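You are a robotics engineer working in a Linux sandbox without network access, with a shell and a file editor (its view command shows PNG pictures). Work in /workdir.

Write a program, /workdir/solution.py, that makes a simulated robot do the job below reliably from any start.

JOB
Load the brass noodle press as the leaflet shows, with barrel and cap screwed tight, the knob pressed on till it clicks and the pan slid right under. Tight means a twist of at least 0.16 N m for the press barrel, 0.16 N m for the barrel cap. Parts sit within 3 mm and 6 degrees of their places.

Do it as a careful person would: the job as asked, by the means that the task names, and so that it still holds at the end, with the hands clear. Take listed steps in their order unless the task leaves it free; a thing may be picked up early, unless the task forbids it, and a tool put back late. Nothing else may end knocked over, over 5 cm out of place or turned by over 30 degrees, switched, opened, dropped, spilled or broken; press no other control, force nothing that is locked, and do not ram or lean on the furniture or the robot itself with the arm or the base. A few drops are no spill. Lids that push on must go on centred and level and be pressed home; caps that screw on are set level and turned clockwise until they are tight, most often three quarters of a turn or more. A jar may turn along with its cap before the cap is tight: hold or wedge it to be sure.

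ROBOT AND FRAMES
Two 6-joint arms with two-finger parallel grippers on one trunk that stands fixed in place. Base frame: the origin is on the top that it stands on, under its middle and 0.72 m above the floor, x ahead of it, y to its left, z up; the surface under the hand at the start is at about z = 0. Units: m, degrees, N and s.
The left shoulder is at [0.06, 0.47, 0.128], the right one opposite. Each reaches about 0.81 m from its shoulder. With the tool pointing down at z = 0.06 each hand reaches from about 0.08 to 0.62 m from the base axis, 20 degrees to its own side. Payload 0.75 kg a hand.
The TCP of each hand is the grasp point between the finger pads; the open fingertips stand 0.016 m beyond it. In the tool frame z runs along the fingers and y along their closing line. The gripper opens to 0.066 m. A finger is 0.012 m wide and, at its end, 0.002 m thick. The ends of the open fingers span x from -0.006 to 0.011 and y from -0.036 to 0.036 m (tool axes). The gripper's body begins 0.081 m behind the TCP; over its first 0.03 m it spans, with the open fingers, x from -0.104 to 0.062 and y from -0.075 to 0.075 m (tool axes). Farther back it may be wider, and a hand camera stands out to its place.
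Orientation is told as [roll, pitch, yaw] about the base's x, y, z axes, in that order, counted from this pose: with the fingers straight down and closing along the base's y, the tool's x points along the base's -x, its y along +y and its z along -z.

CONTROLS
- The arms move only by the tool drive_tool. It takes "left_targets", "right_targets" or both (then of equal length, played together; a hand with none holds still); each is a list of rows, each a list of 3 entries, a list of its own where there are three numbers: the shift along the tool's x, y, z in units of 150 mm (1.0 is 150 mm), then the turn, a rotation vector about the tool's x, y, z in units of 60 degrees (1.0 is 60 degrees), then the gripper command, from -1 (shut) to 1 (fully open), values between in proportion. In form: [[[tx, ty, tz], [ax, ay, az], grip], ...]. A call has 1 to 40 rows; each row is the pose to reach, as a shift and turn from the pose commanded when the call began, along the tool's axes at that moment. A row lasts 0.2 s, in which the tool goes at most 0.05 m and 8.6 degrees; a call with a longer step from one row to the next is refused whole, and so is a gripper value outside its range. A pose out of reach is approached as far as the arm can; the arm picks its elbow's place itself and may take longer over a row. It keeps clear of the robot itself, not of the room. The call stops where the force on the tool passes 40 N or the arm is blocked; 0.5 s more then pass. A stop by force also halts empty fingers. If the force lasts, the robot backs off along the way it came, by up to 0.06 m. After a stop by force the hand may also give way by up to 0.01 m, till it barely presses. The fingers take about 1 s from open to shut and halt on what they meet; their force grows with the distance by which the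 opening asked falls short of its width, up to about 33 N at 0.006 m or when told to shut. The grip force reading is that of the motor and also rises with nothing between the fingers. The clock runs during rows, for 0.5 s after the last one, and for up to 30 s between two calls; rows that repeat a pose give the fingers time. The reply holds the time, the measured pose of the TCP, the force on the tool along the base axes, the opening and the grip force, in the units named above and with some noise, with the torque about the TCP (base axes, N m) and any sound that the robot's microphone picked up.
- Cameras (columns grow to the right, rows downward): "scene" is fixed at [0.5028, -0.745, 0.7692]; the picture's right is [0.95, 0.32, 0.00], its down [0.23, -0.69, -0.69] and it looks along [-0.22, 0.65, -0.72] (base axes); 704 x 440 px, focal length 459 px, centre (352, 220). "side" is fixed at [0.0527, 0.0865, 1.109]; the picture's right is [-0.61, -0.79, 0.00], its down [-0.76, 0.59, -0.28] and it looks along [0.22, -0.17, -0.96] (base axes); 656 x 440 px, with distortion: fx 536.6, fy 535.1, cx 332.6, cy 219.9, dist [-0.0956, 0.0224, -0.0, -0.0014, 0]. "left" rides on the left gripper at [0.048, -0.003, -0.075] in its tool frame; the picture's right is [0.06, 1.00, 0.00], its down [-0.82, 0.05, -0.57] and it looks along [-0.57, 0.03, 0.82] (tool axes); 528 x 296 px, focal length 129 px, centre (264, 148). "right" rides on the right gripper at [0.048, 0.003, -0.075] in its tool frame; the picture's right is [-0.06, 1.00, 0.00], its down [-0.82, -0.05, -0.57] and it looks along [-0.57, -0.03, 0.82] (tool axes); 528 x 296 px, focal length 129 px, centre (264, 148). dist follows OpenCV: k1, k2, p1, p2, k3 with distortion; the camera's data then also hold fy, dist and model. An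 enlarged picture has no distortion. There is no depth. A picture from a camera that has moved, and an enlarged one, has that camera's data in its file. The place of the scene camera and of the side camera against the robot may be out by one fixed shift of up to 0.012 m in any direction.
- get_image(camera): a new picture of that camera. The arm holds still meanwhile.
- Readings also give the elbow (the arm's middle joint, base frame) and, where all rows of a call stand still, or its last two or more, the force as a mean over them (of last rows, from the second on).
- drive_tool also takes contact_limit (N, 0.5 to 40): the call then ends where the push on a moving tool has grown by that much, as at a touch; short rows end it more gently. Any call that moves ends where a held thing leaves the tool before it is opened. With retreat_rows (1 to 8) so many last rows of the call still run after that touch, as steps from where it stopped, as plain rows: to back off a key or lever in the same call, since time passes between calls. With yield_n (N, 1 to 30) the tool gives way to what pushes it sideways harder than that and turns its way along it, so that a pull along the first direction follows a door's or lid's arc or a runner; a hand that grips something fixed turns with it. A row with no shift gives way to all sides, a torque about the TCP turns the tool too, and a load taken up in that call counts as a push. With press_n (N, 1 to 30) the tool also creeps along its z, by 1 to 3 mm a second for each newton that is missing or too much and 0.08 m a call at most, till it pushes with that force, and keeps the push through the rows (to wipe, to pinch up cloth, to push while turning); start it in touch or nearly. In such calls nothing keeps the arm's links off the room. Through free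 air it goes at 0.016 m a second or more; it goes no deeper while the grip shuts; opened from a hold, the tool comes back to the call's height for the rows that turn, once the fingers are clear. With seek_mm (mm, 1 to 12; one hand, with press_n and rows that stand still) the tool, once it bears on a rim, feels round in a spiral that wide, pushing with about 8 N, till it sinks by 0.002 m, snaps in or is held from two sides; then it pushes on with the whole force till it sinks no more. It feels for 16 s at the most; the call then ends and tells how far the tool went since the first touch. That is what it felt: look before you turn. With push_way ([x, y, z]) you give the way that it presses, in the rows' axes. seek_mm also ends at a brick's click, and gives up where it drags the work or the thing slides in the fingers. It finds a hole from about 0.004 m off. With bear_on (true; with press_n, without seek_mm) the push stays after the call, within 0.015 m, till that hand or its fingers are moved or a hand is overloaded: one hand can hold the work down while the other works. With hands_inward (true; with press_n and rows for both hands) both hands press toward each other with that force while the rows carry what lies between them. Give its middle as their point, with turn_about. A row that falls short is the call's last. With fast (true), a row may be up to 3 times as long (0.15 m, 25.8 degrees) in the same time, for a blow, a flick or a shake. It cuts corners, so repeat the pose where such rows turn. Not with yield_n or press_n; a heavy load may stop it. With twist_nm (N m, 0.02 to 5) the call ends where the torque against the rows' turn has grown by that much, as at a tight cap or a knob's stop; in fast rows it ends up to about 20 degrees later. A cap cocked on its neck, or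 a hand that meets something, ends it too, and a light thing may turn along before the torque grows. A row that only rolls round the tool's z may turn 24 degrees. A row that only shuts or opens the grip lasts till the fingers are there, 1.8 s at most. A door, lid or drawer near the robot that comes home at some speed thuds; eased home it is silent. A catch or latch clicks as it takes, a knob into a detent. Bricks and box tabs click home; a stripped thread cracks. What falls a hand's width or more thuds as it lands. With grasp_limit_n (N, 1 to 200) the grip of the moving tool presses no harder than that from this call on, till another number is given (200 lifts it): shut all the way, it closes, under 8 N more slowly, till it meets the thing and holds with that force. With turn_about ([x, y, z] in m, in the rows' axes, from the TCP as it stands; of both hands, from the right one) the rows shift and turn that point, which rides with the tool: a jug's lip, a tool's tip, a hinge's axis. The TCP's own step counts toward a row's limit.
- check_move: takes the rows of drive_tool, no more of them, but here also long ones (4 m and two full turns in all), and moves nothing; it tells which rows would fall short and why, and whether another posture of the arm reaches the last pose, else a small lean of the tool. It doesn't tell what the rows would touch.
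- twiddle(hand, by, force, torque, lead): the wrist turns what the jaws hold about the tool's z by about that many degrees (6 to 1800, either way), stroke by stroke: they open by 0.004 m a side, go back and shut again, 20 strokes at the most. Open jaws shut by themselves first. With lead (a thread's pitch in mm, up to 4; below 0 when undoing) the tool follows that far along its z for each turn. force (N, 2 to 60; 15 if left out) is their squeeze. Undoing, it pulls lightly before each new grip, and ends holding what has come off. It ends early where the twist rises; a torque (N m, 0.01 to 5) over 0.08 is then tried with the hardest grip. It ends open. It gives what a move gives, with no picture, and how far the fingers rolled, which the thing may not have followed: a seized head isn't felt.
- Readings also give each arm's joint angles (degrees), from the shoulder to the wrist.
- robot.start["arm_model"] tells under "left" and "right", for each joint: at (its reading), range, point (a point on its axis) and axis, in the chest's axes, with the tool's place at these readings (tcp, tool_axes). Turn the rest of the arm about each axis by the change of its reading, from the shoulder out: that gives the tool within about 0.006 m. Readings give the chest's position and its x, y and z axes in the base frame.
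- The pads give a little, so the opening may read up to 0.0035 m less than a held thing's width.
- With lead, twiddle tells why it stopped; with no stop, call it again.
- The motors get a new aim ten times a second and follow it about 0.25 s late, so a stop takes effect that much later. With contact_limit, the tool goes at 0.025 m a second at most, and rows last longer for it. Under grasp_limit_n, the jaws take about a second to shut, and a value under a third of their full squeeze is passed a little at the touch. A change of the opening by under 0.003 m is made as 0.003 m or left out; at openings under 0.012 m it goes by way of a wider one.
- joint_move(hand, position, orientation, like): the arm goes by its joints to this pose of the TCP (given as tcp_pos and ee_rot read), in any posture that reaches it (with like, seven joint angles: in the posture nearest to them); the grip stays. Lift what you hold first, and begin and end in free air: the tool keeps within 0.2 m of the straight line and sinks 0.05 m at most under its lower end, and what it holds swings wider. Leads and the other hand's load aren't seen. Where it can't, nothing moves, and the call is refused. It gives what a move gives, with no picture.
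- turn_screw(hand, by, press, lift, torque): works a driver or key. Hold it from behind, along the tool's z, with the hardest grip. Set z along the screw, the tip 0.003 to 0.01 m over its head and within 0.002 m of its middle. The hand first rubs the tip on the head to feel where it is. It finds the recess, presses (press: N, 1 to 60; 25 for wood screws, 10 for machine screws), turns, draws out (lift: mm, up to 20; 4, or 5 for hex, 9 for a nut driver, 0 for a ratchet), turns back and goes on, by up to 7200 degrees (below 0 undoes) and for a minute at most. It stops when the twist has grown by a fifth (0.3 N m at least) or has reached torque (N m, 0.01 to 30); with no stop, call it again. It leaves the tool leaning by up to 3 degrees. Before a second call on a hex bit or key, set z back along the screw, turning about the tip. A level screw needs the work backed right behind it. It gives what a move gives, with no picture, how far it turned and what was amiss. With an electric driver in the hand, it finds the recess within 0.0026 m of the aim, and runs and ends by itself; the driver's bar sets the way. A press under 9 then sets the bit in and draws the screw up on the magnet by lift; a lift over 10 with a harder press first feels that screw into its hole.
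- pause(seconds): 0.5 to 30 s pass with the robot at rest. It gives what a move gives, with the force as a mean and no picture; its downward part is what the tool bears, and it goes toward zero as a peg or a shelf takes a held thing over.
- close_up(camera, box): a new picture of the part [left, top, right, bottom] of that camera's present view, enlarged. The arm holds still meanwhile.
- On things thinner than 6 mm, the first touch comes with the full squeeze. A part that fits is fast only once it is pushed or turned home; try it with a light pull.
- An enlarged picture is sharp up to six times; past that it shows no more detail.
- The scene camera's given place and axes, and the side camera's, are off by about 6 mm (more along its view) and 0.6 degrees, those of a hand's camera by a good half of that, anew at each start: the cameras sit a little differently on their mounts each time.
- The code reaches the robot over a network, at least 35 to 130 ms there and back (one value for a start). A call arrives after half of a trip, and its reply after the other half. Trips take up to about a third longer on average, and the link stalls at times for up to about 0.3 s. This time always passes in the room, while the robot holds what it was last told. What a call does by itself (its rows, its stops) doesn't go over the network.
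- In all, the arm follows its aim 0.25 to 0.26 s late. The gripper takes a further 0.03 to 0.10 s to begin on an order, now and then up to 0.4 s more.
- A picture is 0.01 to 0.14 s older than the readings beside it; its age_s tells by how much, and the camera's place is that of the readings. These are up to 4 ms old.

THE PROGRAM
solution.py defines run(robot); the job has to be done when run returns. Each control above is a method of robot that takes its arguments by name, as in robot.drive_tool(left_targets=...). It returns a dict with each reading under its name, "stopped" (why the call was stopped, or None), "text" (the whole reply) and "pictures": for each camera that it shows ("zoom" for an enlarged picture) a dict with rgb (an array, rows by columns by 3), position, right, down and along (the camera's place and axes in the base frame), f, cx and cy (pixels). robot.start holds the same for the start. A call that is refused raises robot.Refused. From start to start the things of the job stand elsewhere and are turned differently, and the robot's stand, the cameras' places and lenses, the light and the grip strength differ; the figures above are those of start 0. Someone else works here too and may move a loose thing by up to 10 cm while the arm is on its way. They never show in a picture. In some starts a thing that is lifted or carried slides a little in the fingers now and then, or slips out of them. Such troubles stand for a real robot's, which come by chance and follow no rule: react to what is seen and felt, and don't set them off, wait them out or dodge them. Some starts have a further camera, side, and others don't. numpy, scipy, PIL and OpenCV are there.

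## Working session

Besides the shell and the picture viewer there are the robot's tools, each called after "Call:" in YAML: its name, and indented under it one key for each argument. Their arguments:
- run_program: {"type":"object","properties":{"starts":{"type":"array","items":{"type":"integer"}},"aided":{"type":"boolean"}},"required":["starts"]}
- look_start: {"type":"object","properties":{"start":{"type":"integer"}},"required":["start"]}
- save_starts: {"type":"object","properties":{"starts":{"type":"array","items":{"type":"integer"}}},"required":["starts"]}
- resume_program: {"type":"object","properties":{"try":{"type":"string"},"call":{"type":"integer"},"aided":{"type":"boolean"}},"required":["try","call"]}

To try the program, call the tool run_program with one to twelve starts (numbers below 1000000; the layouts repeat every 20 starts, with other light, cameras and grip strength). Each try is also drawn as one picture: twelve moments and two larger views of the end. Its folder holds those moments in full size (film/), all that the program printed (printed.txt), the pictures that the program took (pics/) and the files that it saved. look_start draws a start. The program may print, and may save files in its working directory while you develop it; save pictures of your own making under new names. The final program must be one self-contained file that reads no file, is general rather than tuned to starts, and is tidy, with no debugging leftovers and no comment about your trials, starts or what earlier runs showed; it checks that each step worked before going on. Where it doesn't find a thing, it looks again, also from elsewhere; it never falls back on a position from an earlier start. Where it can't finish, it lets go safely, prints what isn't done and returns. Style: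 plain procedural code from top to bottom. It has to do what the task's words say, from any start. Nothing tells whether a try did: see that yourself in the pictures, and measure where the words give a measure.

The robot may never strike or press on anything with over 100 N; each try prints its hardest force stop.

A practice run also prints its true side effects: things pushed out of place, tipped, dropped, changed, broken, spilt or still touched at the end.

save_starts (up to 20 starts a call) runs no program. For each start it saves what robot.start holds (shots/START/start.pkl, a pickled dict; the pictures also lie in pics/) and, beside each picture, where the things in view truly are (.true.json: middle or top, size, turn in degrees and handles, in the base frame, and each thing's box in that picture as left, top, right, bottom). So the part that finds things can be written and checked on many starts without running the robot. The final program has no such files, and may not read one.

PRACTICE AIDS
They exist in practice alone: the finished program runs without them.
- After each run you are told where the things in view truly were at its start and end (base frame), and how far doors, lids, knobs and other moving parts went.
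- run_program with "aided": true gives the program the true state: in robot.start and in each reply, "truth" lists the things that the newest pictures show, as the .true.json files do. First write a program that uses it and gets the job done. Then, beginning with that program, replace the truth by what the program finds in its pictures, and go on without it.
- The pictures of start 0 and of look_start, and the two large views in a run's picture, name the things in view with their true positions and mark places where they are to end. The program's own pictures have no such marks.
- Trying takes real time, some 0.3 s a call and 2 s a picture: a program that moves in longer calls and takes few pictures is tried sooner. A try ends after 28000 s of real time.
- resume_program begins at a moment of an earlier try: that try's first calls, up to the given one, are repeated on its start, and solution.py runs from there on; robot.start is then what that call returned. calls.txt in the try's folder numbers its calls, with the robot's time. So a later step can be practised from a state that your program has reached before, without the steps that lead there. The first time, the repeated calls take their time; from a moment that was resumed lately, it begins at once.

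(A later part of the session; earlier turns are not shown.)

```bash
cd /workdir; d=$(ls -d runs/* | tail -1); cut -c1-200 $d/log.txt | grep -v '^left_\|^chest'; tail $d/printed.txt
```

```text
[309 323s] roll -159.8 lag -0.19 [ 0.1  -0.69  0.94] lean 0.7 [1.7, 1.2, 0.4] [-0.04, 0.08, 0.02] 0.066 0.1
[310 324s] checkpoint grip4
[311 326s] roll -100.5 lag 0.47 [-0.1  -0.8   0.61] lean 0.8 [-2.1, -2.3, 0.6] [0.67, -0.13, 0.07] 0.0437 31.9
[312 326s] roll -95.7 lag 0.68 [-0.1  -0.8   0.51] lean 0.8 [-3.4, -7.8, 0.4] [0.69, -0.35, 0.0] 0.0437 33.9
[313 327s] roll -90.6 lag 0.57 [ 0.   -0.8   0.52] lean 0.8 [3.1, 3.6, 1.5] [0.28, -0.12, 0.05] 0.0437 32.9
[314 328s] roll -85.5 lag 0.50 [-0.1  -0.9   0.51] lean 0.8 [0.9, 2.5, -0.4] [0.41, -0.27, 0.02] 0.0437 32.9
[315 329s] roll -80.5 lag 0.51 [-0.1  -0.9   0.51] lean 0.8 [-0.4, -0.8, 0.0] [0.42, -0.33, 0.02] 0.0437 32.9
[316 330s] roll -75.3 lag 0.30 [-0.11 -1.    0.54] lean 1.0 [-8.2, -13.3, -3.4] [0.64, -0.49, 0.03] 0.0437 32.9
[317 330s] roll -70.6 lag 0.60 [-0.11 -0.9   0.54] lean 1.0 [-0.2, -0.4, 0.9] [0.29, -0.16, 0.02] 0.0437 33.1
[318 331s] roll -65.6 lag 0.61 [-0.11 -0.9   0.44] lean 0.9 [6.6, 10.3, 7.0] [-0.37, 0.38, 0.11] 0.0437 32.7
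[319 332s] roll -60.7 lag 0.73 [-0.1  -1.    0.44] lean 0.9 [5.0, 8.6, 3.4] [-0.12, 0.19, 0.06] 0.0437 33.3
[320 333s] roll -55.4 lag 0.35 [-0.2  -1.    0.43] lean 0.9 [-1.7, -1.8, -0.4] [0.16, 0.04, 0.03] 0.0437 32.9
[321 333s] roll -50.6 lag 0.55 [-0.2  -0.9   0.33] lean 0.9 [0.1, -0.1, 0.5] [0.12, 0.12, 0.05] 0.0437 32.8
[322 334s] roll -45.5 lag 0.47 [-0.2  -1.    0.33] lean 0.9 [0.1, -1.0, 0.3] [0.12, 0.15, 0.08] 0.0437 32.8
[323 335s] roll -40.5 lag 0.55 [-0.2  -0.9   0.34] lean 0.9 [5.8, 8.5, 4.1] [-0.18, 0.35, 0.07] 0.0437 33.0
[324 336s] roll -36.1 lag 1.07 [-0.3  -0.9   0.23] lean 0.9 [6.8, 10.2, 7.3] [-0.23, 0.42, 0.11] 0.0437 32.8
[325 336s] roll -31.3 lag 1.27 [-0.31 -0.9   0.23] lean 1.0 [7.7, 11.0, 6.2] [-0.12, 0.4, 0.17] 0.0437 32.6
[325 336s] checkpoint snug
[326 337s] roll -30.0 lag 1.48 [-0.3  -1.    0.24] lean 0.9 [2.8, 5.2, 0.4] [-0.01, 0.24, 0.22] 0.0437 32.9
[327 338s] roll -28.6 lag 1.60 [-0.4  -1.1   0.23] lean 0.9 [-3.6, -6.5, -0.1] [0.3, 0.02, 0.2] 0.0437 33.4
[328 339s] roll -27.3 lag 1.79 [-0.4  -1.    0.23] lean 0.9 [-3.4, -6.0, -0.3] [0.32, 0.04, 0.22] 0.0437 33.4
[329 339s] roll -25.8 lag 1.79 [-0.4  -1.1   0.23] lean 1.0 [-3.5, -8.3, -0.1] [0.32, 0.04, 0.25] 0.0437 33.3
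[330 340s] roll -24.4 lag 1.91 [-0.4  -1.    0.22] lean 1.0 [4.5, 6.7, 2.9] [-0.06, 0.26, 0.31] 0.0437 33.0
[331 341s] roll -22.9 lag 1.88 [-0.4  -1.    0.23] lean 0.9 [4.5, 6.6, 1.9] [-0.03, 0.29, 0.28] 0.0437 32.7
[332 342s] roll -21.8 lag 2.28 [-0.4  -1.    0.23] lean 1.0 [5.0, 7.7, 3.7] [-0.11, 0.26, 0.33] 0.0437 32.8
[333 342s] roll -20.1 lag 2.11 [-0.4  -1.    0.22] lean 1.0 [4.8, 7.0, 2.6] [-0.02, 0.3, 0.34] 0.0437 32.4
[334 343s] roll -18.8 lag 2.31 [-0.41 -1.    0.22] lean 1.0 [5.4, 6.8, 2.6] [-0.04, 0.3, 0.37] 0.0437 32.8
[335 344s] roll -17.4 lag 2.39 [-0.4  -1.    0.13] lean 1.0 [-2.7, -6.2, 0.5] [0.35, 0.05, 0.33] 0.0437 32.9
[336 345s] roll -15.8 lag 2.31 [-0.4  -1.    0.11] lean 1.0 [-2.0, -3.9, 0.3] [0.27, 0.1, 0.31] 0.0437 33.1
[337 346s] roll -14.4 lag 2.41 [-0.5  -1.    0.11] lean 1.0 [-2.5, -5.7, -0.5] [0.33, 0.04, 0.3] 0.0437 32.7
[338 346s] roll -12.9 lag 2.39 [-0.5  -1.    0.12] lean 1.0 [-2.1, -4.0, -0.2] [0.28, 0.13, 0.34] 0.0437 32.6
[339 347s] roll -12.8 lag 3.79 [-0.5  -1.    0.12] lean 1.0 [-0.1, -2.5, 0.2] [0.22, 0.14, 0.65] 0.0437 32.8
[340 348s] roll -12.7 lag 5.20 [-0.4  -1.    0.12] lean 0.9 [2.0, 0.9, 0.3] [-0.03, 0.13, 0.81] 0.0437 33.5
[341 349s] roll -11.3 lag 5.34 [-0.39 -0.8   0.15] lean 0.8 [3.1, 3.5, 1.9] [-0.08, 0.16, 0.85] 0.044 32.9
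[342 350s] roll -10.0 lag 5.50 [-0.4  -1.1   0.18] lean 1.0 [1.4, 0.7, 2.5] [-0.21, -0.02, 0.79] 0.044 33.2
[343 350s] roll -8.5 lag 5.52 [-0.3  -0.6   0.15] lean 0.9 [5.9, 8.2, 5.8] [-0.27, -0.02, 0.84] 0.0443 33.1
[344 351s] roll -6.2 lag 4.66 [-0.59 -1.2   0.21] lean 0.9 [-3.3, -6.6, 0.2] [0.21, -0.14, 0.76] 0.0446 32.6
[345 352s] roll -5.7 lag 5.69 [-0.49 -1.2   0.19] lean 0.9 [5.5, 6.5, 4.9] [-0.18, -0.02, 0.86] 0.0446 32.7
[346 353s] roll -4.4 lag 5.87 [-0.59 -1.2   0.2 ] lean 1.0 [3.1, 1.7, 3.8] [0.05, -0.18, 0.83] 0.045 32.9
[347 354s] roll -2.7 lag 5.67 [-0.89 -1.6   0.01] lean 1.1 [4.1, 4.0, 7.6] [-0.05, -0.05, 0.87] 0.045 33.4
[348 354s] roll -1.1 lag 5.59 [-1.19 -2.1   0.01] lean 1.2 [5.2, 4.7, 6.0] [-0.03, -0.15, 0.8] 0.045 33.4
[349 355s] roll 3.4 lag 2.65 [-2.67 -3.6  -0.05] lean 1.6 [-3.9, -7.4, 0.0] [0.0, -0.34, 0.39] 0.0446 32.5
[350 356s] roll 3.9 lag 3.59 [-2.87 -3.59 -0.02] lean 1.7 [-2.1, -2.4, 4.7] [0.2, 0.06, 0.51] 0.0443 33.2
[351 357s] roll 5.9 lag 3.08 [-3.28 -4.    0.09] lean 2.0 [-10.7, -18.7, -2.7] [0.01, -0.33, 0.46] 0.0443 32.9
[352 357s] roll 6.3 lag 4.16 [-3.38 -4.    0.09] lean 2.0 [-2.8, -7.1, 2.3] [0.04, -0.16, 0.59] 0.044 33.0
[353 358s] roll 7.5 lag 4.54 [-3.68 -4.2   0.11] lean 2.2 [-6.0, -11.4, 0.1] [0.03, -0.15, 0.66] 0.044 33.3
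[354 359s] roll 8.9 lag 4.62 [-4.08 -4.6   0.12] lean 2.3 [-9.6, -16.3, -0.7] [-0.04, -0.15, 0.69] 0.0437 32.6
[355 360s] roll 9.6 lag 5.41 [-4.27 -4.7   0.12] lean 2.3 [-0.2, -2.8, 9.1] [-0.24, 0.2, 0.81] 0.0437 32.6
[356 361s] checkpoint screwed
```

```bash
cd /workdir && ls && cat build.sh && wc -l src/*.py && cat src/1_geom.py src/2_shapes.py
```

```text
__pycache__
build.sh
dev
pics
runs
shots
solution.py
src
start0
#!/bin/bash
# usage: build.sh            final program
#        build.sh dev/x.py   with development hooks
cd /workdir
if [ $# -eq 0 ]; then cat src/*.py > solution.py; else cat src/*.py dev/hooks.py "$@" > solution.py; fi
python3 -m py_compile solution.py && python3 -m pyflakes solution.py 2>/dev/null | head
   97 src/1_geom.py
  119 src/2_shapes.py
  267 src/3_vision.py
  198 src/4_arm.py
  118 src/5_room.py
  204 src/6_look.py
  132 src/7_find.py
  192 src/8_handle.py
 1327 total
"""Loads the brass noodle press in the leaflet's order: die cup, dough, barrel,
piston, cap, knob, pan.

Everything is found by fitting the outlines of small 3D models to the pictures.
The stand is fixed to the table, so its outline also tells where each hand
truly is. Poses are 4 x 4 matrices in the base frame; lengths are in metres
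(model shapes in millimetres) and angles in radians.
"""
import cv2
import numpy as np
from scipy.optimize import least_squares
from scipy.spatial.transform import Rotation

MM = 0.001
DEG = np.pi / 180
X, Y, Z = range(3)


# ---------------------------------------------------------------- poses

def norm(v):
    return np.linalg.norm(v, axis=-1)


def unit(v):
    return v / np.maximum(norm(v), 1e-12)[..., None]


def ramp(value, zero, one):
    return np.clip((value - zero) / (one - zero), 0, 1)


def shift(x, y, z):
    x, y, z = np.broadcast_arrays(x, y, z)
    pose = np.tile(np.eye(4), x.shape + (1, 1))
    pose[..., :3, 3] = np.stack([x, y, z], -1)
    return pose


def turn(axis, angle):
    i, j = (axis + 1) % 3, (axis + 2) % 3
    pose = np.tile(np.eye(4), np.shape(angle) + (1, 1))
    pose[..., i, i] = pose[..., j, j] = np.cos(angle)
    pose[..., j, i] = np.sin(angle)
    pose[..., i, j] = -np.sin(angle)
    return pose


def from_vector(vector):
    """The pose made of a shift and a rotation vector."""
    pose = shift(*vector[:3])
    pose[:3, :3] = Rotation.from_rotvec(vector[3:]).as_matrix()
    return pose


def to_vector(pose):
    return np.r_[pose[:3, 3], Rotation.from_matrix(pose[:3, :3]).as_rotvec()]


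def inv(pose):
    return np.linalg.inv(pose)


def apply(pose, points):
    points = np.asarray(points, float)
    if pose.ndim == 2:
        return points @ pose[:3, :3].T + pose[:3, 3]
    return points @ np.swapaxes(pose[..., :3, :3], -1, -2) + pose[..., None, :3, 3]


def lean_of(pose):
    """The angle between a pose's z axis and the vertical."""
    return np.arccos(np.clip(pose[..., 2, 2], -1, 1))


def heading_of(pose):
    return np.arctan2(pose[..., 1, 0], pose[..., 0, 0])


def levelled(pose):
    """The pose stood upright by the shortest turn about its origin."""
    axis = np.cross(pose[:3, Z], [0, 0, 1.0])
    out = from_vector(np.r_[0, 0, 0, unit(axis) * lean_of(pose)]) @ pose
    out[:3, 3] = pose[:3, 3]
    return out


def raised(pose, height):
    return shift(0, 0, height) @ pose


DOWN = turn(Y, np.pi)


def hand_pose(x, y, z, heading=0.0, tilt=0.0):
    """Fingers down, then swung by tilt toward the heading."""
    return shift(x, y, z) @ turn(Z, heading) @ turn(Y, -tilt) @ DOWN


# ---------------------------------------------------------------- models

WOOD, BRASS, GREEN, RED, WHITE, STEEL, BLACK, ROBOT = range(8)


def loft(rings, paint):
    """A skin of four-sided faces over rings of points, from the bottom up."""
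    points = np.array(rings, float) * MM
    ahead = np.roll(points, -1, 1)
    faces = np.stack([points[:-1], ahead[:-1], ahead[1:], points[1:]], 2).reshape(-1, 4, 3)
    index = np.arange(len(faces)).reshape(len(points) - 1, -1)
    first = 0 if np.allclose(points[0], points[-1]) else 1
    edges = np.concatenate([np.stack([points[first:-1], ahead[first:-1]], 2).reshape(-1, 2, 3),
                            faces[:, [0, 3]]])
    sides = np.concatenate([np.stack([np.roll(index, 1, 0)[first:], index[first:]], 2).reshape(-1, 2),
                            np.stack([index, np.roll(index, 1, 1)], 2).reshape(-1, 2)])
    normals = unit(np.cross(faces[:, 2] - faces[:, 0], faces[:, 3] - faces[:, 1]))
    sharp = np.sum(normals[sides[:, 0]] * normals[sides[:, 1]], 1) < 0.75
    return dict(faces=faces, normals=normals, paint=np.full(len(faces), paint),
                edges=edges, sides=sides, sharp=sharp)


def lathe(profile, paint, facets=40):
    """A round body from (radius, height) pairs."""
    angle = np.arange(facets) * 2 * np.pi / facets
    circle = np.c_[np.cos(angle), np.sin(angle)] * (1 + (np.pi / facets) ** 2 / 3)
    return loft([np.c_[r * circle, np.full(facets, z)] for r, z in profile], paint)


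def oblong(xs, ys, z, radius=0.0, inset=0.0):
    """A ring of points round a rectangle whose corners have the given radius."""
    steps = np.linspace(0, np.pi / 2, 4) if radius else np.array([np.pi / 4])
    corners = [(xs[1] - radius, ys[1] - radius), (xs[0] + radius, ys[1] - radius),
               (xs[0] + radius, ys[0] + radius), (xs[1] - radius, ys[0] + radius)]
    return np.array([(x + (radius - inset) * np.cos(a), y + (radius - inset) * np.sin(a), z)
                     for k, (x, y) in enumerate(corners) for a in steps + k * np.pi / 2])


def solid(rings, paint):
    """A loft with both ends closed."""
    ends = [np.tile(np.mean(ring, 0), (len(ring), 1)) for ring in (rings[0], rings[-1])]
    return loft([ends[0], *rings, ends[1]], paint)


def block(xs, ys, zs, paint, radius=0.0):
    """A box, its edges rounded by the given radius."""
    bevel = np.array([(0, 0.99), (0.29, 0.29), (1, 0)] if radius else [(0, 0)]) * radius
    levels = [(zs[0] + rise, inset) for rise, inset in bevel]
    levels += [(zs[1] - rise, inset) for rise, inset in bevel[::-1]]
    return solid([oblong(xs, ys, z, radius, inset) for z, inset in levels], paint)


def join(*bodies):
    first = np.cumsum([0] + [len(body["faces"]) for body in bodies])
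    whole = {key: np.concatenate([body[key] for body in bodies]) for key in bodies[0]}
    whole["sides"] = np.concatenate([body["sides"] + n for body, n in zip(bodies, first)])
    return whole


def moved(body, pose):
    return dict(body, faces=apply(pose, body["faces"]), edges=apply(pose, body["edges"]),
                normals=body["normals"] @ pose[:3, :3].T)


# Sections of a finger in the tool frame: z, x from, x to, thickness.
FINGER = np.array([(-70, -20, 29, 22), (-46, -14, 29, 22), (-38, -12, 22, 22),
                   (-25, -8.7, 16, 18.8), (15.3, -2.1, 7.5, 1.9)])


def fingers(opening, sections=FINGER, paint=ROBOT):
    gap = opening / MM / 2
    return join(*[solid([oblong((x0, x1), sorted((side * gap, side * (gap + thick))), z)
                         for z, x0, x1, thick in sections], paint) for side in (1, -1)])


# Each thing's origin is in the middle of its foot. The pan goes into the stand along +x.
SHAPES = {
    "stand": join(
        block((-42, 42), (-70, 70), (74, 90), WOOD),
        block((-85, 62), (-78, 78), (0, 14), WOOD, 2),
        block((-40, 40), (46, 63.6), (12, 76), WOOD, 2),
        block((-40, 40), (-63.6, -46), (12, 76), WOOD, 2),
        lathe([(20.1, 90), (23.5, 90), (23.5, 96.5), (23, 97), (20.6, 97), (20.1, 96.5), (20.1, 90)], BRASS)),
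    "die cup": lathe([(0, 0), (18.4, 0), (19, 0.6), (19, 16.3), (18.3, 17), (17.3, 17),
                      (17.3, 2), (0, 2)], BRASS),
    "dough": lathe([(0, 0), (12.6, 0), (15, 2.4), (15, 42.4), (12.6, 44.8), (0, 44.8)], GREEN),
    "barrel": lathe([(24.7, 0), (27.4, 0), (28.1, 0.7), (28.1, 13.7), (27.4, 14.4), (22.9, 14.4),
                     (22.9, 79), (21.9, 80), (21, 80), (20.5, 8), (24.7, 8), (24.7, 0)], BRASS),
    "piston": join(lathe([(0, 0), (18.5, 0), (18.9, 0.4), (18.9, 10.7), (0, 10.7)], WHITE),
                   lathe([(0, 9), (4.9, 9), (4.9, 86.5), (3.4, 88), (0, 88)], STEEL, 20)),
    "cap": lathe([(5.6, 11.5), (24, 11.5), (24, 0), (27.8, 0), (27.8, 14.4), (25.8, 16.4),
                  (5.6, 16.4), (5.6, 11.5)], BRASS),
    "knob": lathe([(0, 0), (14, 0), (14, 14.8), (19, 14.8), (21, 16.8), (21, 25.8), (19.5, 28.3),
                   (13, 30.6), (0, 31.2)], RED),
    "pan": join(solid([oblong((-50, 50), (-43, 43), z, 9, inset)
                       for z, inset in [(0, 1), (1, 0), (40, 0), (40, 1.6), (2, 1.6)]], STEEL),
                block((-98.5, -50), (-6, 6), (18.5, 37.5), BLACK)),
    "leaflet": block((0, 3), (-210, 210), (0, 305), WHITE),
    "saucer": lathe([(0, 0), (40, 0), (42, 5), (41, 6), (0, 6)], WHITE),
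    "colander": lathe([(0, 0), (55, 0), (50, 18), (76, 40), (98, 75), (112, 122), (118, 125), (110, 125),
                       (96, 75), (74, 42), (48, 20), (0, 20)], STEEL, 28),
}

# The leans (degrees) at which a thing can rest on the table, the likeliest first.
LEANS = {"die cup": (0, 180, 90), "dough": (0, 90), "barrel": (94.6, 0, 180), "piston": (0, 100.5),
         "cap": (0, 180), "knob": (0, 180, 70), "pan": (0,), "leaflet": (30,), "saucer": (0,), "colander": (0,)}


def middle_of(name):
    points = SHAPES[name]["faces"].reshape(-1, 3)
    return np.array([0, 0, points[:, Z].max() / 2])


def at_rest(name, place, lean, heading=0.0):
    """The pose of a thing resting on the table with its middle over a place."""
    pose = shift(*place[:2], 0) @ turn(Z, heading) @ turn(Y, lean * DEG) @ shift(*-middle_of(name))
    return raised(pose, -apply(pose, SHAPES[name]["faces"])[..., Z].min())
```

```bash
cd /workdir && cat src/3_vision.py src/4_arm.py
```

```text
# ---------------------------------------------------------------- pictures

def told_pose(picture):
    """The camera's pose as the picture tells it: x right, y down, z along."""
    pose = shift(*picture["position"])
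    left, _, right = np.linalg.svd(np.c_[picture["right"], picture["down"], picture["along"]])
    pose[:3, :3] = left @ right
    return pose


def view_of(picture, pose, cast_of_camera, covers=()):
    """A picture made ready for fitting. Covers are (body, pose) pairs in front of the scene."""
    rgb = cv2.GaussianBlur(picture["rgb"].astype(np.float32), (0, 0), 0.7) * cast_of_camera
    return dict(pose=pose, f=picture["f"], centre=np.array([picture["cx"], picture["cy"]]),
                size=np.array(rgb.shape[1::-1]), rgb=rgb, covers=list(covers), maps={})


def pixels(view, points):
    """Pixels of points given in the camera's frame."""
    return view["centre"] + view["f"] * points[..., :2] / np.maximum(points[..., 2:], 1e-3)


def project(view, points):
    return pixels(view, apply(inv(view["pose"]), points))


def rays(view, spots):
    return np.concatenate([(spots - view["centre"]) / view["f"], np.ones(spots.shape[:-1] + (1,))], -1)


def at_height(view, spot, height):
    """Where the ray through a pixel comes down to the given height."""
    eye, way = view["pose"][:3, 3], view["pose"][:3, :3] @ rays(view, np.asarray(spot, float))
    return eye + way * (height - eye[Z]) / min(way[Z], -1e-3)


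def sample(image, spots):
    spots = (spots - 0.5).astype(np.float32)
    return cv2.remap(image, spots[..., 0], spots[..., 1], cv2.INTER_LINEAR, borderMode=cv2.BORDER_REPLICATE)


def colour_cast(picture):
    """Gains that give the table top its usual beige in this camera."""
    view = view_of(picture, told_pose(picture), np.float32(1))
    grid = np.stack(np.meshgrid(np.linspace(0.05, 0.4, 36), np.linspace(-0.4, 0.4, 81), [0.0]), -1)
    spots = project(view, grid.reshape(-1, 3))
    colours = sample(view["rgb"], spots[np.all((spots > 0) & (spots < view["size"]), 1)][None])[0]
    colours = colours[colours[:, 1] >= np.percentile(colours[:, 1], 60)]
    ratios = np.median(colours / colours[:, 1:2], 0)
    return np.clip(np.array([1.055, 1, 0.825]) / ratios, 0.85, 1.18).astype(np.float32)


def paint_map(view, paint):
    """For each pixel, from 0 to 1, how much it looks like the given paint."""
    if not view["maps"]:
        logs = np.log(view["rgb"] + 20)
        red, yellow, light = logs[..., 0] - logs[..., 1], logs[..., 1] - logs[..., 2], logs[..., 1]
        table = (ramp(abs(red - 0.05), 0.12, 0.06) * ramp(abs(yellow - 0.2), 0.25, 0.12)
                 * ramp(light, 4.2, 4.7)).astype(np.float32) + 1e-4

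        def around(image):
            small = [cv2.GaussianBlur(cv2.resize(layer, None, fx=0.125, fy=0.125, interpolation=cv2.INTER_AREA),
                                      (0, 0), 5) for layer in (image * table, table)]
            return cv2.resize(small[0] / small[1], tuple(map(int, view["size"])))

        warmth = cv2.GaussianBlur(red + yellow, (0, 0), 0.8)
        paler, lighter = around(warmth) - warmth, light - around(light)
        maps = {
            WOOD: ramp(red, 0.15, 0.26) * ramp(red, 0.85, 0.72) * ramp(yellow - 2.8 * red, 0.15, -0.1),
            BRASS: ramp(yellow + 0.5 * np.clip(lighter, -0.5, 0.2), 0.3, 0.6) * ramp(red, 0.09, 0.17)
            * ramp(yellow - 2.4 * red, -0.1, 0.2),
            GREEN: ramp(red, -0.12, -0.28) * ramp(yellow, 0.2, 0.4),
            RED: ramp(red - 0.3 * yellow, 0.4, 0.65),
            WHITE: ramp(paler + 0.15 * np.clip(lighter, -0.3, 0.2), 0.02, 0.08) * ramp(lighter, -0.6, -0.25),
            STEEL: np.maximum(ramp(paler, 0.02, 0.08), ramp(lighter, -0.15, -0.6)),
            BLACK: ramp(lighter, -0.55, -0.95) * ramp(abs(red - 0.04), 0.22, 0.14),
        }
        view["maps"] = {key: value.astype(np.float32) for key, value in maps.items()}
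    return view["maps"][paint]


# ---------------------------------------------------------------- outlines

def cast(body, ways):
    """Depth and face (or -1) that rays from the origin meet first."""
    height = np.sum(body["normals"] * body["faces"][:, 0], 1)
    front = np.flatnonzero(height < 0)
    walls = np.cross(body["faces"][front], np.roll(body["faces"][front], -1, 1)).astype(np.float32)
    inside = np.ones((len(ways), len(front)), bool)
    for k in range(4):
        inside &= ways.astype(np.float32) @ walls[:, k].T <= 1e-12
    ray, face = np.nonzero(inside)
    face = front[face]
    depths = height[face] / np.minimum(np.sum(ways[ray] * body["normals"][face], 1), -1e-9)
    order = np.argsort(-depths)
    depth, met = np.full(len(ways), np.inf), np.full(len(ways), -1)
    depth[ray[order]], met[ray[order]] = depths[order], face[order]
    return depth, met


def outline(view, body, pose, others=()):
    """Points along the body's visible edges, with their outward normals in the picture."""
    into = inv(view["pose"])
    seen = moved(body, into @ pose)
    facing = np.sum(seen["normals"] * seen["faces"][:, 0], 1) < 0
    first, second = facing[seen["sides"]].T
    use = ((first != second) | (first & second & seen["sharp"])) & (seen["edges"][..., Z].min(1) > 0.012)
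    edges, faces = seen["edges"][use], np.where(first, *seen["sides"].T)[use]
    ends = pixels(view, edges)
    lengths = np.minimum(norm(ends[:, 1] - ends[:, 0]), 900)
    step = np.clip(lengths.sum() / 400, 2, 6)
    along = np.arange(step / 2, lengths.sum() - 1e-6, step)
    k = np.searchsorted(np.cumsum(lengths), along)
    points = edges[k, 1] - (edges[k, 1] - edges[k, 0]) * ((np.cumsum(lengths)[k] - along) / lengths[k])[:, None]
    spots = pixels(view, points)
    normals = unit(ends[k, 1] - ends[k, 0]) @ np.array([[0, 1], [-1, 0]])
    inward = pixels(view, points + 1e-4 * unit(seen["faces"][faces[k]].mean(1) - points)) - spots
    normals *= np.where(np.sum(inward * normals, 1) > 0, -1, 1)[:, None]
    within = np.all((spots > 3) & (spots < view["size"] - 3), 1)
    points, spots, normals = points[within], spots[within], normals[within]
    scene = join(seen, *[moved(other, into @ place) for other, place in [*others, *view["covers"]]])
    depth, met = cast(scene, rays(view, np.concatenate([spots + side * normals for side in (0.05, -1.5, 2.5)])))
    depth, met = depth.reshape(3, -1), met.reshape(3, -1)
    paint = np.where(met < 0, -1, scene["paint"][met])
    clear = ((depth[0] > points[:, Z] - 0.0007) & (depth[2] > points[:, Z] - 0.004)
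             & (met[1] >= 0) & (met[1] < len(facing)))
    return dict(points=apply(inv(into @ pose), points[clear]), spots=spots[clear], normals=normals[clear],
                inner=paint[1][clear], border=(paint[1] != paint[2])[clear], share=clear.sum() / max(len(k), 1))


def find_edges(view, line, reach):
    """For each outline point, the offset (pixels) and strength of the likeliest edge near it."""
    step = 0.5 if reach < 12 else 1.0
    side = int(3 / step)
    offsets = step * np.arange(-int(reach / step) - side - 1, int(reach / step) + side + 2)
    spots = line["spots"][:, None] + line["normals"][:, None] * offsets[:, None]
    across = line["normals"][:, None] @ np.array([[0, 1], [-1, 0]])
    colour = sum(sample(view["rgb"], spots + k * across) for k in (-1.3, 0, 1.3)) / 3
    slope = norm(np.gradient(colour, step, axis=1)) / np.sqrt(colour.mean(2) + 20)
    likeness = np.zeros(slope.shape)
    for paint in np.unique(line["inner"]):
        likeness[line["inner"] == paint] = sample(paint_map(view, paint), spots[line["inner"] == paint])
    total = np.cumsum(likeness, 1)
    i = np.arange(side + 1, len(offsets) - side - 1)
    drop = (total[:, i - 1] - total[:, i - 1 - side] - total[:, i + side] + total[:, i]) / side
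    faint = np.isin(line["inner"], (WHITE, STEEL))[:, None]
    worth = np.where(line["border"][:, None], np.clip(1.5 * drop, 0.3 * faint, 1), 0.4 if reach < 5 else 0)
    strength = worth * np.minimum(np.sqrt(slope[:, i]), 2) * ramp(slope[:, i], 0.1, 0.4)
    strength *= (slope[:, i] >= slope[:, i - 1]) & (slope[:, i] > slope[:, i + 1])
    best = np.argmax(strength * np.exp(-0.5 * (offsets[i] / reach) ** 2), 1)
    row, k = np.arange(len(best)), i[best]
    before, peak, after = slope[row, k - 1], slope[row, k], slope[row, k + 1]
    between = np.clip(0.5 * (before - after) / np.minimum(before - 2 * peak + after, -1e-6), -1, 1)
    return offsets[k] + step * between, np.minimum(strength[row, best], 1)


def fit(views, body, pose, spread, reach, others=(), pivot=None):
    """Moves a body from the given pose until its outline lies on the pictures' edges.

    Spread is how far the pose may be off (three shifts and three turns, in the frame
    of the pivot) and reach how far from its edges the outline may begin. The result's
    score is the share of the outline that found an edge.
    """
    middle = apply(pose, body["faces"].mean((0, 1)))
    pivot = shift(*middle) if pivot is None else pivot
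    frame, axes = shift(*pivot[:3, 3]), np.kron(np.eye(2), pivot[:3, :3])
    prior, change = axes @ np.diag(np.asarray(spread, float) ** -2) @ axes.T, np.zeros(6)
    scales = [view["f"] / norm(middle - view["pose"][:3, 3]) for view in views]
    stages = int(max(np.log(reach * max(scales) / 2.5), 0) / np.log(1.5)) + 3
    place, known, agree = pose, prior, np.zeros(0)
    for stage in range(stages):
        marks = []
        for view, scale in zip(views, scales):
            line = outline(view, body, place, others)
            if len(line["spots"]) >= 8:
                width = float(np.clip(reach * scale / 1.5 ** max(stage - 1, 0), 2.5, 60))
                marks.append((view, line, width, *find_edges(view, line, width)))
        if not marks:
            return dict(pose=pose, score=0.0, share=0.0, count=0, known=prior)
        for _ in range(3):
            known, pull, agree = prior.copy(), -prior @ change, []
            for view, line, width, offset, strength in marks:
                points = apply(place, line["points"])
                near = apply(inv(view["pose"]), points)
                miss = offset + np.sum((line["spots"] - pixels(view, near)) * line["normals"], 1)
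                way = np.c_[line["normals"], -np.sum(line["normals"] * near[:, :2], 1) / near[:, Z]]
                way = way * view["f"] / near[:, 2:] @ view["pose"][:3, :3].T
                slopes = np.c_[way, np.cross(points - frame[:3, 3] - change[:3], way)]
                weight = strength / (1 + (miss / (0.3 * width)) ** 2) / (0.6 * width) ** 2
                known += slopes.T @ (slopes * weight[:, None])
                pull += slopes.T @ (weight * miss)
                agree.append((ramp(abs(miss), 2.0, 0.8) * ramp(strength, 0.05, 0.3))[line["border"]])
            change += np.linalg.solve(known, pull)
            place = frame @ from_vector(change) @ inv(frame) @ pose
    agree = np.concatenate(agree)
    return dict(pose=place, score=agree.sum() / (len(agree) + 5), count=len(agree), known=known,
                share=max(line["share"] for _, line, *_ in marks))


def silhouette(view, body, pose, paint=None):
    """A mask of the pixels that the body, or its faces of one paint, would cover."""
    mask = np.zeros(view["size"][::-1], np.uint8)
    faces = apply(inv(view["pose"]) @ pose, body["faces"].reshape(-1, 3)).reshape(-1, 4, 3)
    use = (faces[..., Z].min(1) > 0.005) & (paint is None or body["paint"] == paint)
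    for corners in np.clip(pixels(view, faces[use]) - 0.5, -4000, 4000):
        cv2.fillConvexPoly(mask, np.round(corners * 8).astype(np.int32), 1, shift=3)
    return mask


def open_part(view, others):
    """A mask of the pixels that neither the covers nor the other bodies take up."""
    taken = np.zeros(view["size"][::-1], np.uint8)
    for body, pose in [*view["covers"], *others]:
        taken |= silhouette(view, body, pose)
    return 1 - cv2.dilate(taken, np.ones((3, 3), np.uint8))


def paint_match(view, body, pose, reach, usable):
    """Compares the body's silhouette with the picture's paints, for each shift within reach.

    Returns the matches (1 at best), the pixel to which each takes the body's
    middle, and the share of the silhouette that is in plain view.
    """
    centre, size = apply(pose, body["faces"].mean((0, 1))), norm(np.ptp(body["faces"], axis=(0, 1)))
    depth = max(apply(inv(view["pose"]), centre)[Z], 0.02)
    spot, zoom = project(view, centre), min(44 * depth / (size * view["f"]), 2)
    margin = int(np.clip(reach * view["f"] * zoom / depth, 1, 50))
    patch = dict(view, f=view["f"] * zoom, centre=(view["centre"] - spot) * zoom + 50, size=np.array([100, 100]))
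    grid = np.stack(np.meshgrid(*[np.arange(-margin, 100 + margin) - 49.5] * 2), -1) / zoom + spot
    seen = sample(usable, grid) * np.all((grid > 0) & (grid < view["size"]), -1)
    if not seen.any():
        return np.zeros((1, 1)), spot[None, None], 0.0
    paints = np.unique(body["paint"])
    shapes = [silhouette(patch, body, pose, paint) for paint in paints]
    maps = [sample(paint_map(view, paint), grid) for paint in paints]
    whole = np.max(shapes, 0)
    halo = cv2.dilate(whole, np.ones((7, 7), np.uint8)) - whole
    pairs = [*zip(maps, shapes), (1 - np.max(maps, 0), halo)]
    matches = sum(cv2.matchTemplate(np.float32(seen * (2 * image - 1)), np.float32(shape), cv2.TM_CCORR)
                  for image, shape in pairs) / (sum(shape.sum() for _, shape in pairs) + 1)
    share = np.sum(seen[margin:-margin, margin:-margin] * whole) / (whole.sum() + 1)
    return matches, grid[50:-49, 50:-49] - 0.5 / zoom, share


def slide(view, body, pose, reach, usable):
    """Shifts a body over the table to its best match with the picture's paints."""
    for step in (reach, reach / 3):
        matches, spots, _ = paint_match(view, body, pose, step, usable)
        best, centre = np.unravel_index(np.argmax(matches), matches.shape), apply(pose, body["faces"].mean((0, 1)))
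        if matches[best] > 0:
            pose = shift(*(at_height(view, spots[best], centre[Z]) - centre)) @ pose
    return pose, float(matches[best])


def patches(view, paint, usable, height):
    """Place and width of each patch of a paint, were it at the given height."""
    mask = cv2.morphologyEx(np.uint8(paint_map(view, paint) * usable > 0.5), cv2.MORPH_OPEN, np.ones((3, 3), np.uint8))
    _, _, stats, centres = cv2.connectedComponentsWithStats(mask)
    found = []
    for area, centre in zip(stats[1:, cv2.CC_STAT_AREA], centres[1:] + 0.5):
        place = at_height(view, centre, height)
        if -0.06 < place[X] < 0.75 and abs(place[Y]) < 0.65:
            depth = apply(inv(view["pose"]), place)[Z]
            found.append((place, np.sqrt(area / norm(rays(view, centre))) * depth / view["f"]))
    return found


# ---------------------------------------------------------------- arms

SIDE = {"left": 1, "right": -1}
UPPER_ARM, FOREARM, HAND_LENGTH, ELBOW_KINK = 0.30594, 0.3, 0.1998, np.arctan2(0.06, 0.3)
LOWEST = np.array([-150, -90, 17, -150, 14, -170]) * DEG
HIGHEST = np.array([150, 62, 160, 150, 122, 170]) * DEG
FRICTION = np.array([0.16, 0.8, 0.5, 0.12, 0.24, 0.13]) * DEG
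OPEN = 0.066


class Setback(Exception):
    """A step did not go as planned."""


def links(arm, joints):
    """The frames of forearm (at the elbow) and tool."""
    swing, shoulder, elbow, twist, bend, roll = np.moveaxis(joints, -1, 0)
    forearm = (shift(*arm["shoulder"]) @ turn(Z, swing) @ turn(Y, shoulder + ELBOW_KINK)
               @ shift(0, 0, UPPER_ARM) @ turn(Y, elbow - ELBOW_KINK))
    return forearm, (forearm @ shift(0, 0, FOREARM) @ turn(Z, twist) @ turn(Y, bend)
                     @ turn(Z, roll) @ shift(0, 0, HAND_LENGTH))


def tool_at(arm, joints):
    return links(arm, joints)[1]


def joints_for(arm, tool):
    """The joint angles that give a tool pose; beyond reach, those of the stretched arm."""
    wrist = tool[..., :3, 3] - tool[..., :3, Z] * HAND_LENGTH - arm["shoulder"]
    swing = np.arctan2(wrist[..., Y], wrist[..., X])
    elbow = np.arccos(np.clip((norm(wrist) ** 2 - UPPER_ARM ** 2 - FOREARM ** 2) / (2 * UPPER_ARM * FOREARM), -1, 1))
    shoulder = (np.arctan2(norm(wrist[..., :2]), wrist[..., Z])
                - np.arctan2(FOREARM * np.sin(elbow), UPPER_ARM + FOREARM * np.cos(elbow)))
    rest = turn(Y, -shoulder - elbow) @ turn(Z, -swing) @ tool
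    return np.stack([swing, shoulder - ELBOW_KINK, elbow + ELBOW_KINK, np.arctan2(rest[..., 1, 2], rest[..., 0, 2]),
                     lean_of(rest), np.arctan2(rest[..., 2, 1], -rest[..., 2, 0])], -1)


def slack(arm, joints):
    """How far the joints stay from the ends of their useful ranges; below 0 is out of reach."""
    read = joints - arm["offsets"]
    margin = np.minimum(read - LOWEST, HIGHEST - read)
    margin[..., 2] = np.minimum(margin[..., 2], joints[..., 2] - LOWEST[2])
    return margin.min(-1)


def read_pose(reply, hand):
    angles = Rotation.from_euler("xyz", reply[hand + "_ee_rot"], degrees=True)
    return from_vector(np.r_[reply[hand + "_tcp_pos"], angles.as_rotvec()]) @ DOWN


def new_arm(robot, hand):
    start = robot.start
    shoulder = np.add(start["arm_model"][hand]["point"][1], start["chest position"])
    picture = start["pictures"][hand]
    arm = dict(robot=robot, hand=hand, shoulder=shoulder, offsets=np.zeros(6), mount=np.eye(4),
               camera=inv(read_pose(start, hand)) @ told_pose(picture), cast=colour_cast(picture),
               sightings=[], tips=None, way=np.zeros(6), drift=np.zeros(6), asked=OPEN, held=None, command=None)
    take_readings(arm, start)
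    return arm


def take_readings(arm, reply):
    arm["read"] = joints_for(arm, read_pose(reply, arm["hand"]))
    arm["opening"] = reply[arm["hand"] + "_grip_width"]


def true_joints(arm):
    return arm["read"] + arm["offsets"]


def true_tool(arm):
    return tool_at(arm, true_joints(arm))


def lead(arm, joints, way):
    """How far the command must lie beyond the joints, against gravity and friction."""
    forearm = -0.46 * DEG * np.sin(joints[1] + joints[2])
    sag = np.array([0, forearm - 1.25 * DEG * np.sin(joints[1] + ELBOW_KINK), forearm, 0, 0, 0])
    return sag + arm["drift"] + FRICTION * way


def guess_command(arm):
    """After a call that set the command by itself, takes it to be what holds the arm here."""
    arm["way"] = np.zeros(6)
    arm["command"] = arm["read"] + lead(arm, arm["read"], arm["way"])


def reset_command(arm):
    """In free air, gives the arm a known command at the place where it is."""
    arm["drift"] = np.zeros(6)
    guess_command(arm)
    pose = tool_at(arm, arm["command"])
    angles = Rotation.from_matrix((pose @ DOWN)[:3, :3]).as_euler("xyz", degrees=True)
    take_readings(arm, arm["robot"].joint_move(hand=arm["hand"], position=pose[:3, 3].tolist(),
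                                               orientation=angles.tolist()))


def drive(arm, commands, **options):
    """Plays commanded joint angles, one row each, and returns the last reply."""
    for first in range(0, len(commands), 40):
        rows, part = [], commands[first:first + 40]
        for pose in inv(tool_at(arm, arm["command"])) @ tool_at(arm, np.array(part)):
            vector = to_vector(pose)
            rows.append([(vector[:3] / 0.15).tolist(), (vector[3:] / (60 * DEG)).tolist(),
                         float(2 * arm["asked"] / OPEN - 1)])
        reply = arm["robot"].drive_tool(**{arm["hand"] + "_targets": rows}, **options)
        take_readings(arm, reply)
        arm["command"] = part[-1]
        if reply["stopped"]:
            guess_command(arm)
            break
    return reply


def steps_between(arm, first, last, stride):
    """Joint angles from first (left out) to last, with the tool moving by stride at most."""
    count = 1
    while True:
        path = first + np.linspace(0, 1, count + 1)[:, None] * (last - first)
        poses = tool_at(arm, path)
        moves = np.array([to_vector(step) for step in inv(poses[:-1]) @ poses[1:]])
        excess = max(norm(moves[:, :3]).max() / stride, norm(moves[:, 3:]).max() / (7.5 * DEG))
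        if excess <= 1:
            return list(path[1:])
        count = max(count + 1, int(count * excess))


def follow(arm, path, stride=0.04, free=True, **options):
    """Moves through true joint angles. In free air it also learns how the joints trail."""
    commands, before, begin = [arm["command"]], arm["read"], arm["read"]
    for joints in np.array(path) - arm["offsets"]:
        moving = abs(joints - before) > 0.02 * DEG
        arm["way"] = np.where(moving, np.sign(joints - before), 0.5 * arm["way"])
        command = joints + lead(arm, joints, arm["way"])
        taut = before + lead(arm, before, arm["way"])
        if norm(joints - before) > 3 * DEG and norm(taut - commands[-1]) > 0.7 * DEG:
            commands += steps_between(arm, commands[-1], taut, 0.04)
        commands += steps_between(arm, commands[-1], command, stride if len(commands) > 1 else max(stride, 0.025))
        before = joints
    reply = drive(arm, commands[1:], **options)
    if reply["stopped"] and free:
        raise Setback(f"the {arm['hand']} arm was stopped: {reply['stopped']}")
    if free:
        short = np.where(moving, joints - arm["read"], 0)
        arm["drift"] = np.clip(arm["drift"] + 0.4 * short, -0.8 * DEG, 0.8 * DEG)
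    return reply


def straight(arm, goal, begin=None):
    """True joint angles along the straight line from the tool's pose to the goal."""
    begin = true_tool(arm) if begin is None else begin
    vector = to_vector(inv(begin) @ goal)
    count = int(max(norm(vector[:3]) / 0.015, norm(vector[3:]) / (5 * DEG))) + 1
    return joints_for(arm, np.array([begin @ from_vector(vector * (k + 1) / count) for k in range(count)]))


def go_straight(arm, goal, stride=0.025, **options):
    return follow(arm, straight(arm, goal), stride, **options)


def steer(arm, move, point):
    """Shifts the command for a point of the tool. The wrist, which sticks least, makes the level part."""
    joints, tool = true_joints(arm), true_tool(arm)
    wrist = apply(tool, [0, 0, -HAND_LENGTH])
    lever = apply(tool, point) - wrist
    swing = np.array([-move[Y], move[X], 0]) / lever[Z]
    swung = shift(*wrist) @ from_vector(np.r_[0, 0, move[Z] - np.cross(swing, lever)[Z], swing]) @ shift(*-wrist) @ tool
    return drive(arm, [arm["command"] + joints_for(arm, swung) - joints])


def creep(arm, goal, point, gate=0.0, step=0.002, give=0.006):
    """Lowers a point of the tool in short steps to where the goal has it. Returns the height left.

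    The point is kept on the goal's vertical, the more strictly the nearer it comes to the
    gate's height over the goal. The descent ends where the tool falls behind by give.
    """
    target, behind, waits = apply(goal, point), 0.0, 0
    while True:
        off = apply(true_tool(arm), point) - target
        if off[Z] < 0.0007 or behind > give:
            return off[Z]
        astray = norm(off[:2]) > 0.0008 + 0.3 * abs(off[Z] - gate) and off[Z] > gate - 0.002 and waits < 4
        waits = waits + 1 if astray else 0
        down = 0.0 if astray else min(max(step, 0.3 * abs(off[Z] - gate)), 3 * step, max(off[Z], 0.0012))
        gain = 0.4 + 0.5 * ramp(norm(off[:2]), 0.0007, 0.002) if off[Z] > gate - 0.002 else 0.3
        if steer(arm, np.r_[-gain * off[:2], -down], point)["stopped"]:
            raise Setback(f"the {arm['hand']} hand ran into something")
        behind = max(behind + down - (off[Z] + target[Z] - apply(true_tool(arm), point)[Z]), -0.002)


def set_grip(arm, opening, force=200):
    """Opens or shuts the fingers with the arm at rest."""
    arm["asked"] = float(np.clip(opening, 0, OPEN))
    return drive(arm, [arm["command"]] * 2, grasp_limit_n=force)
```

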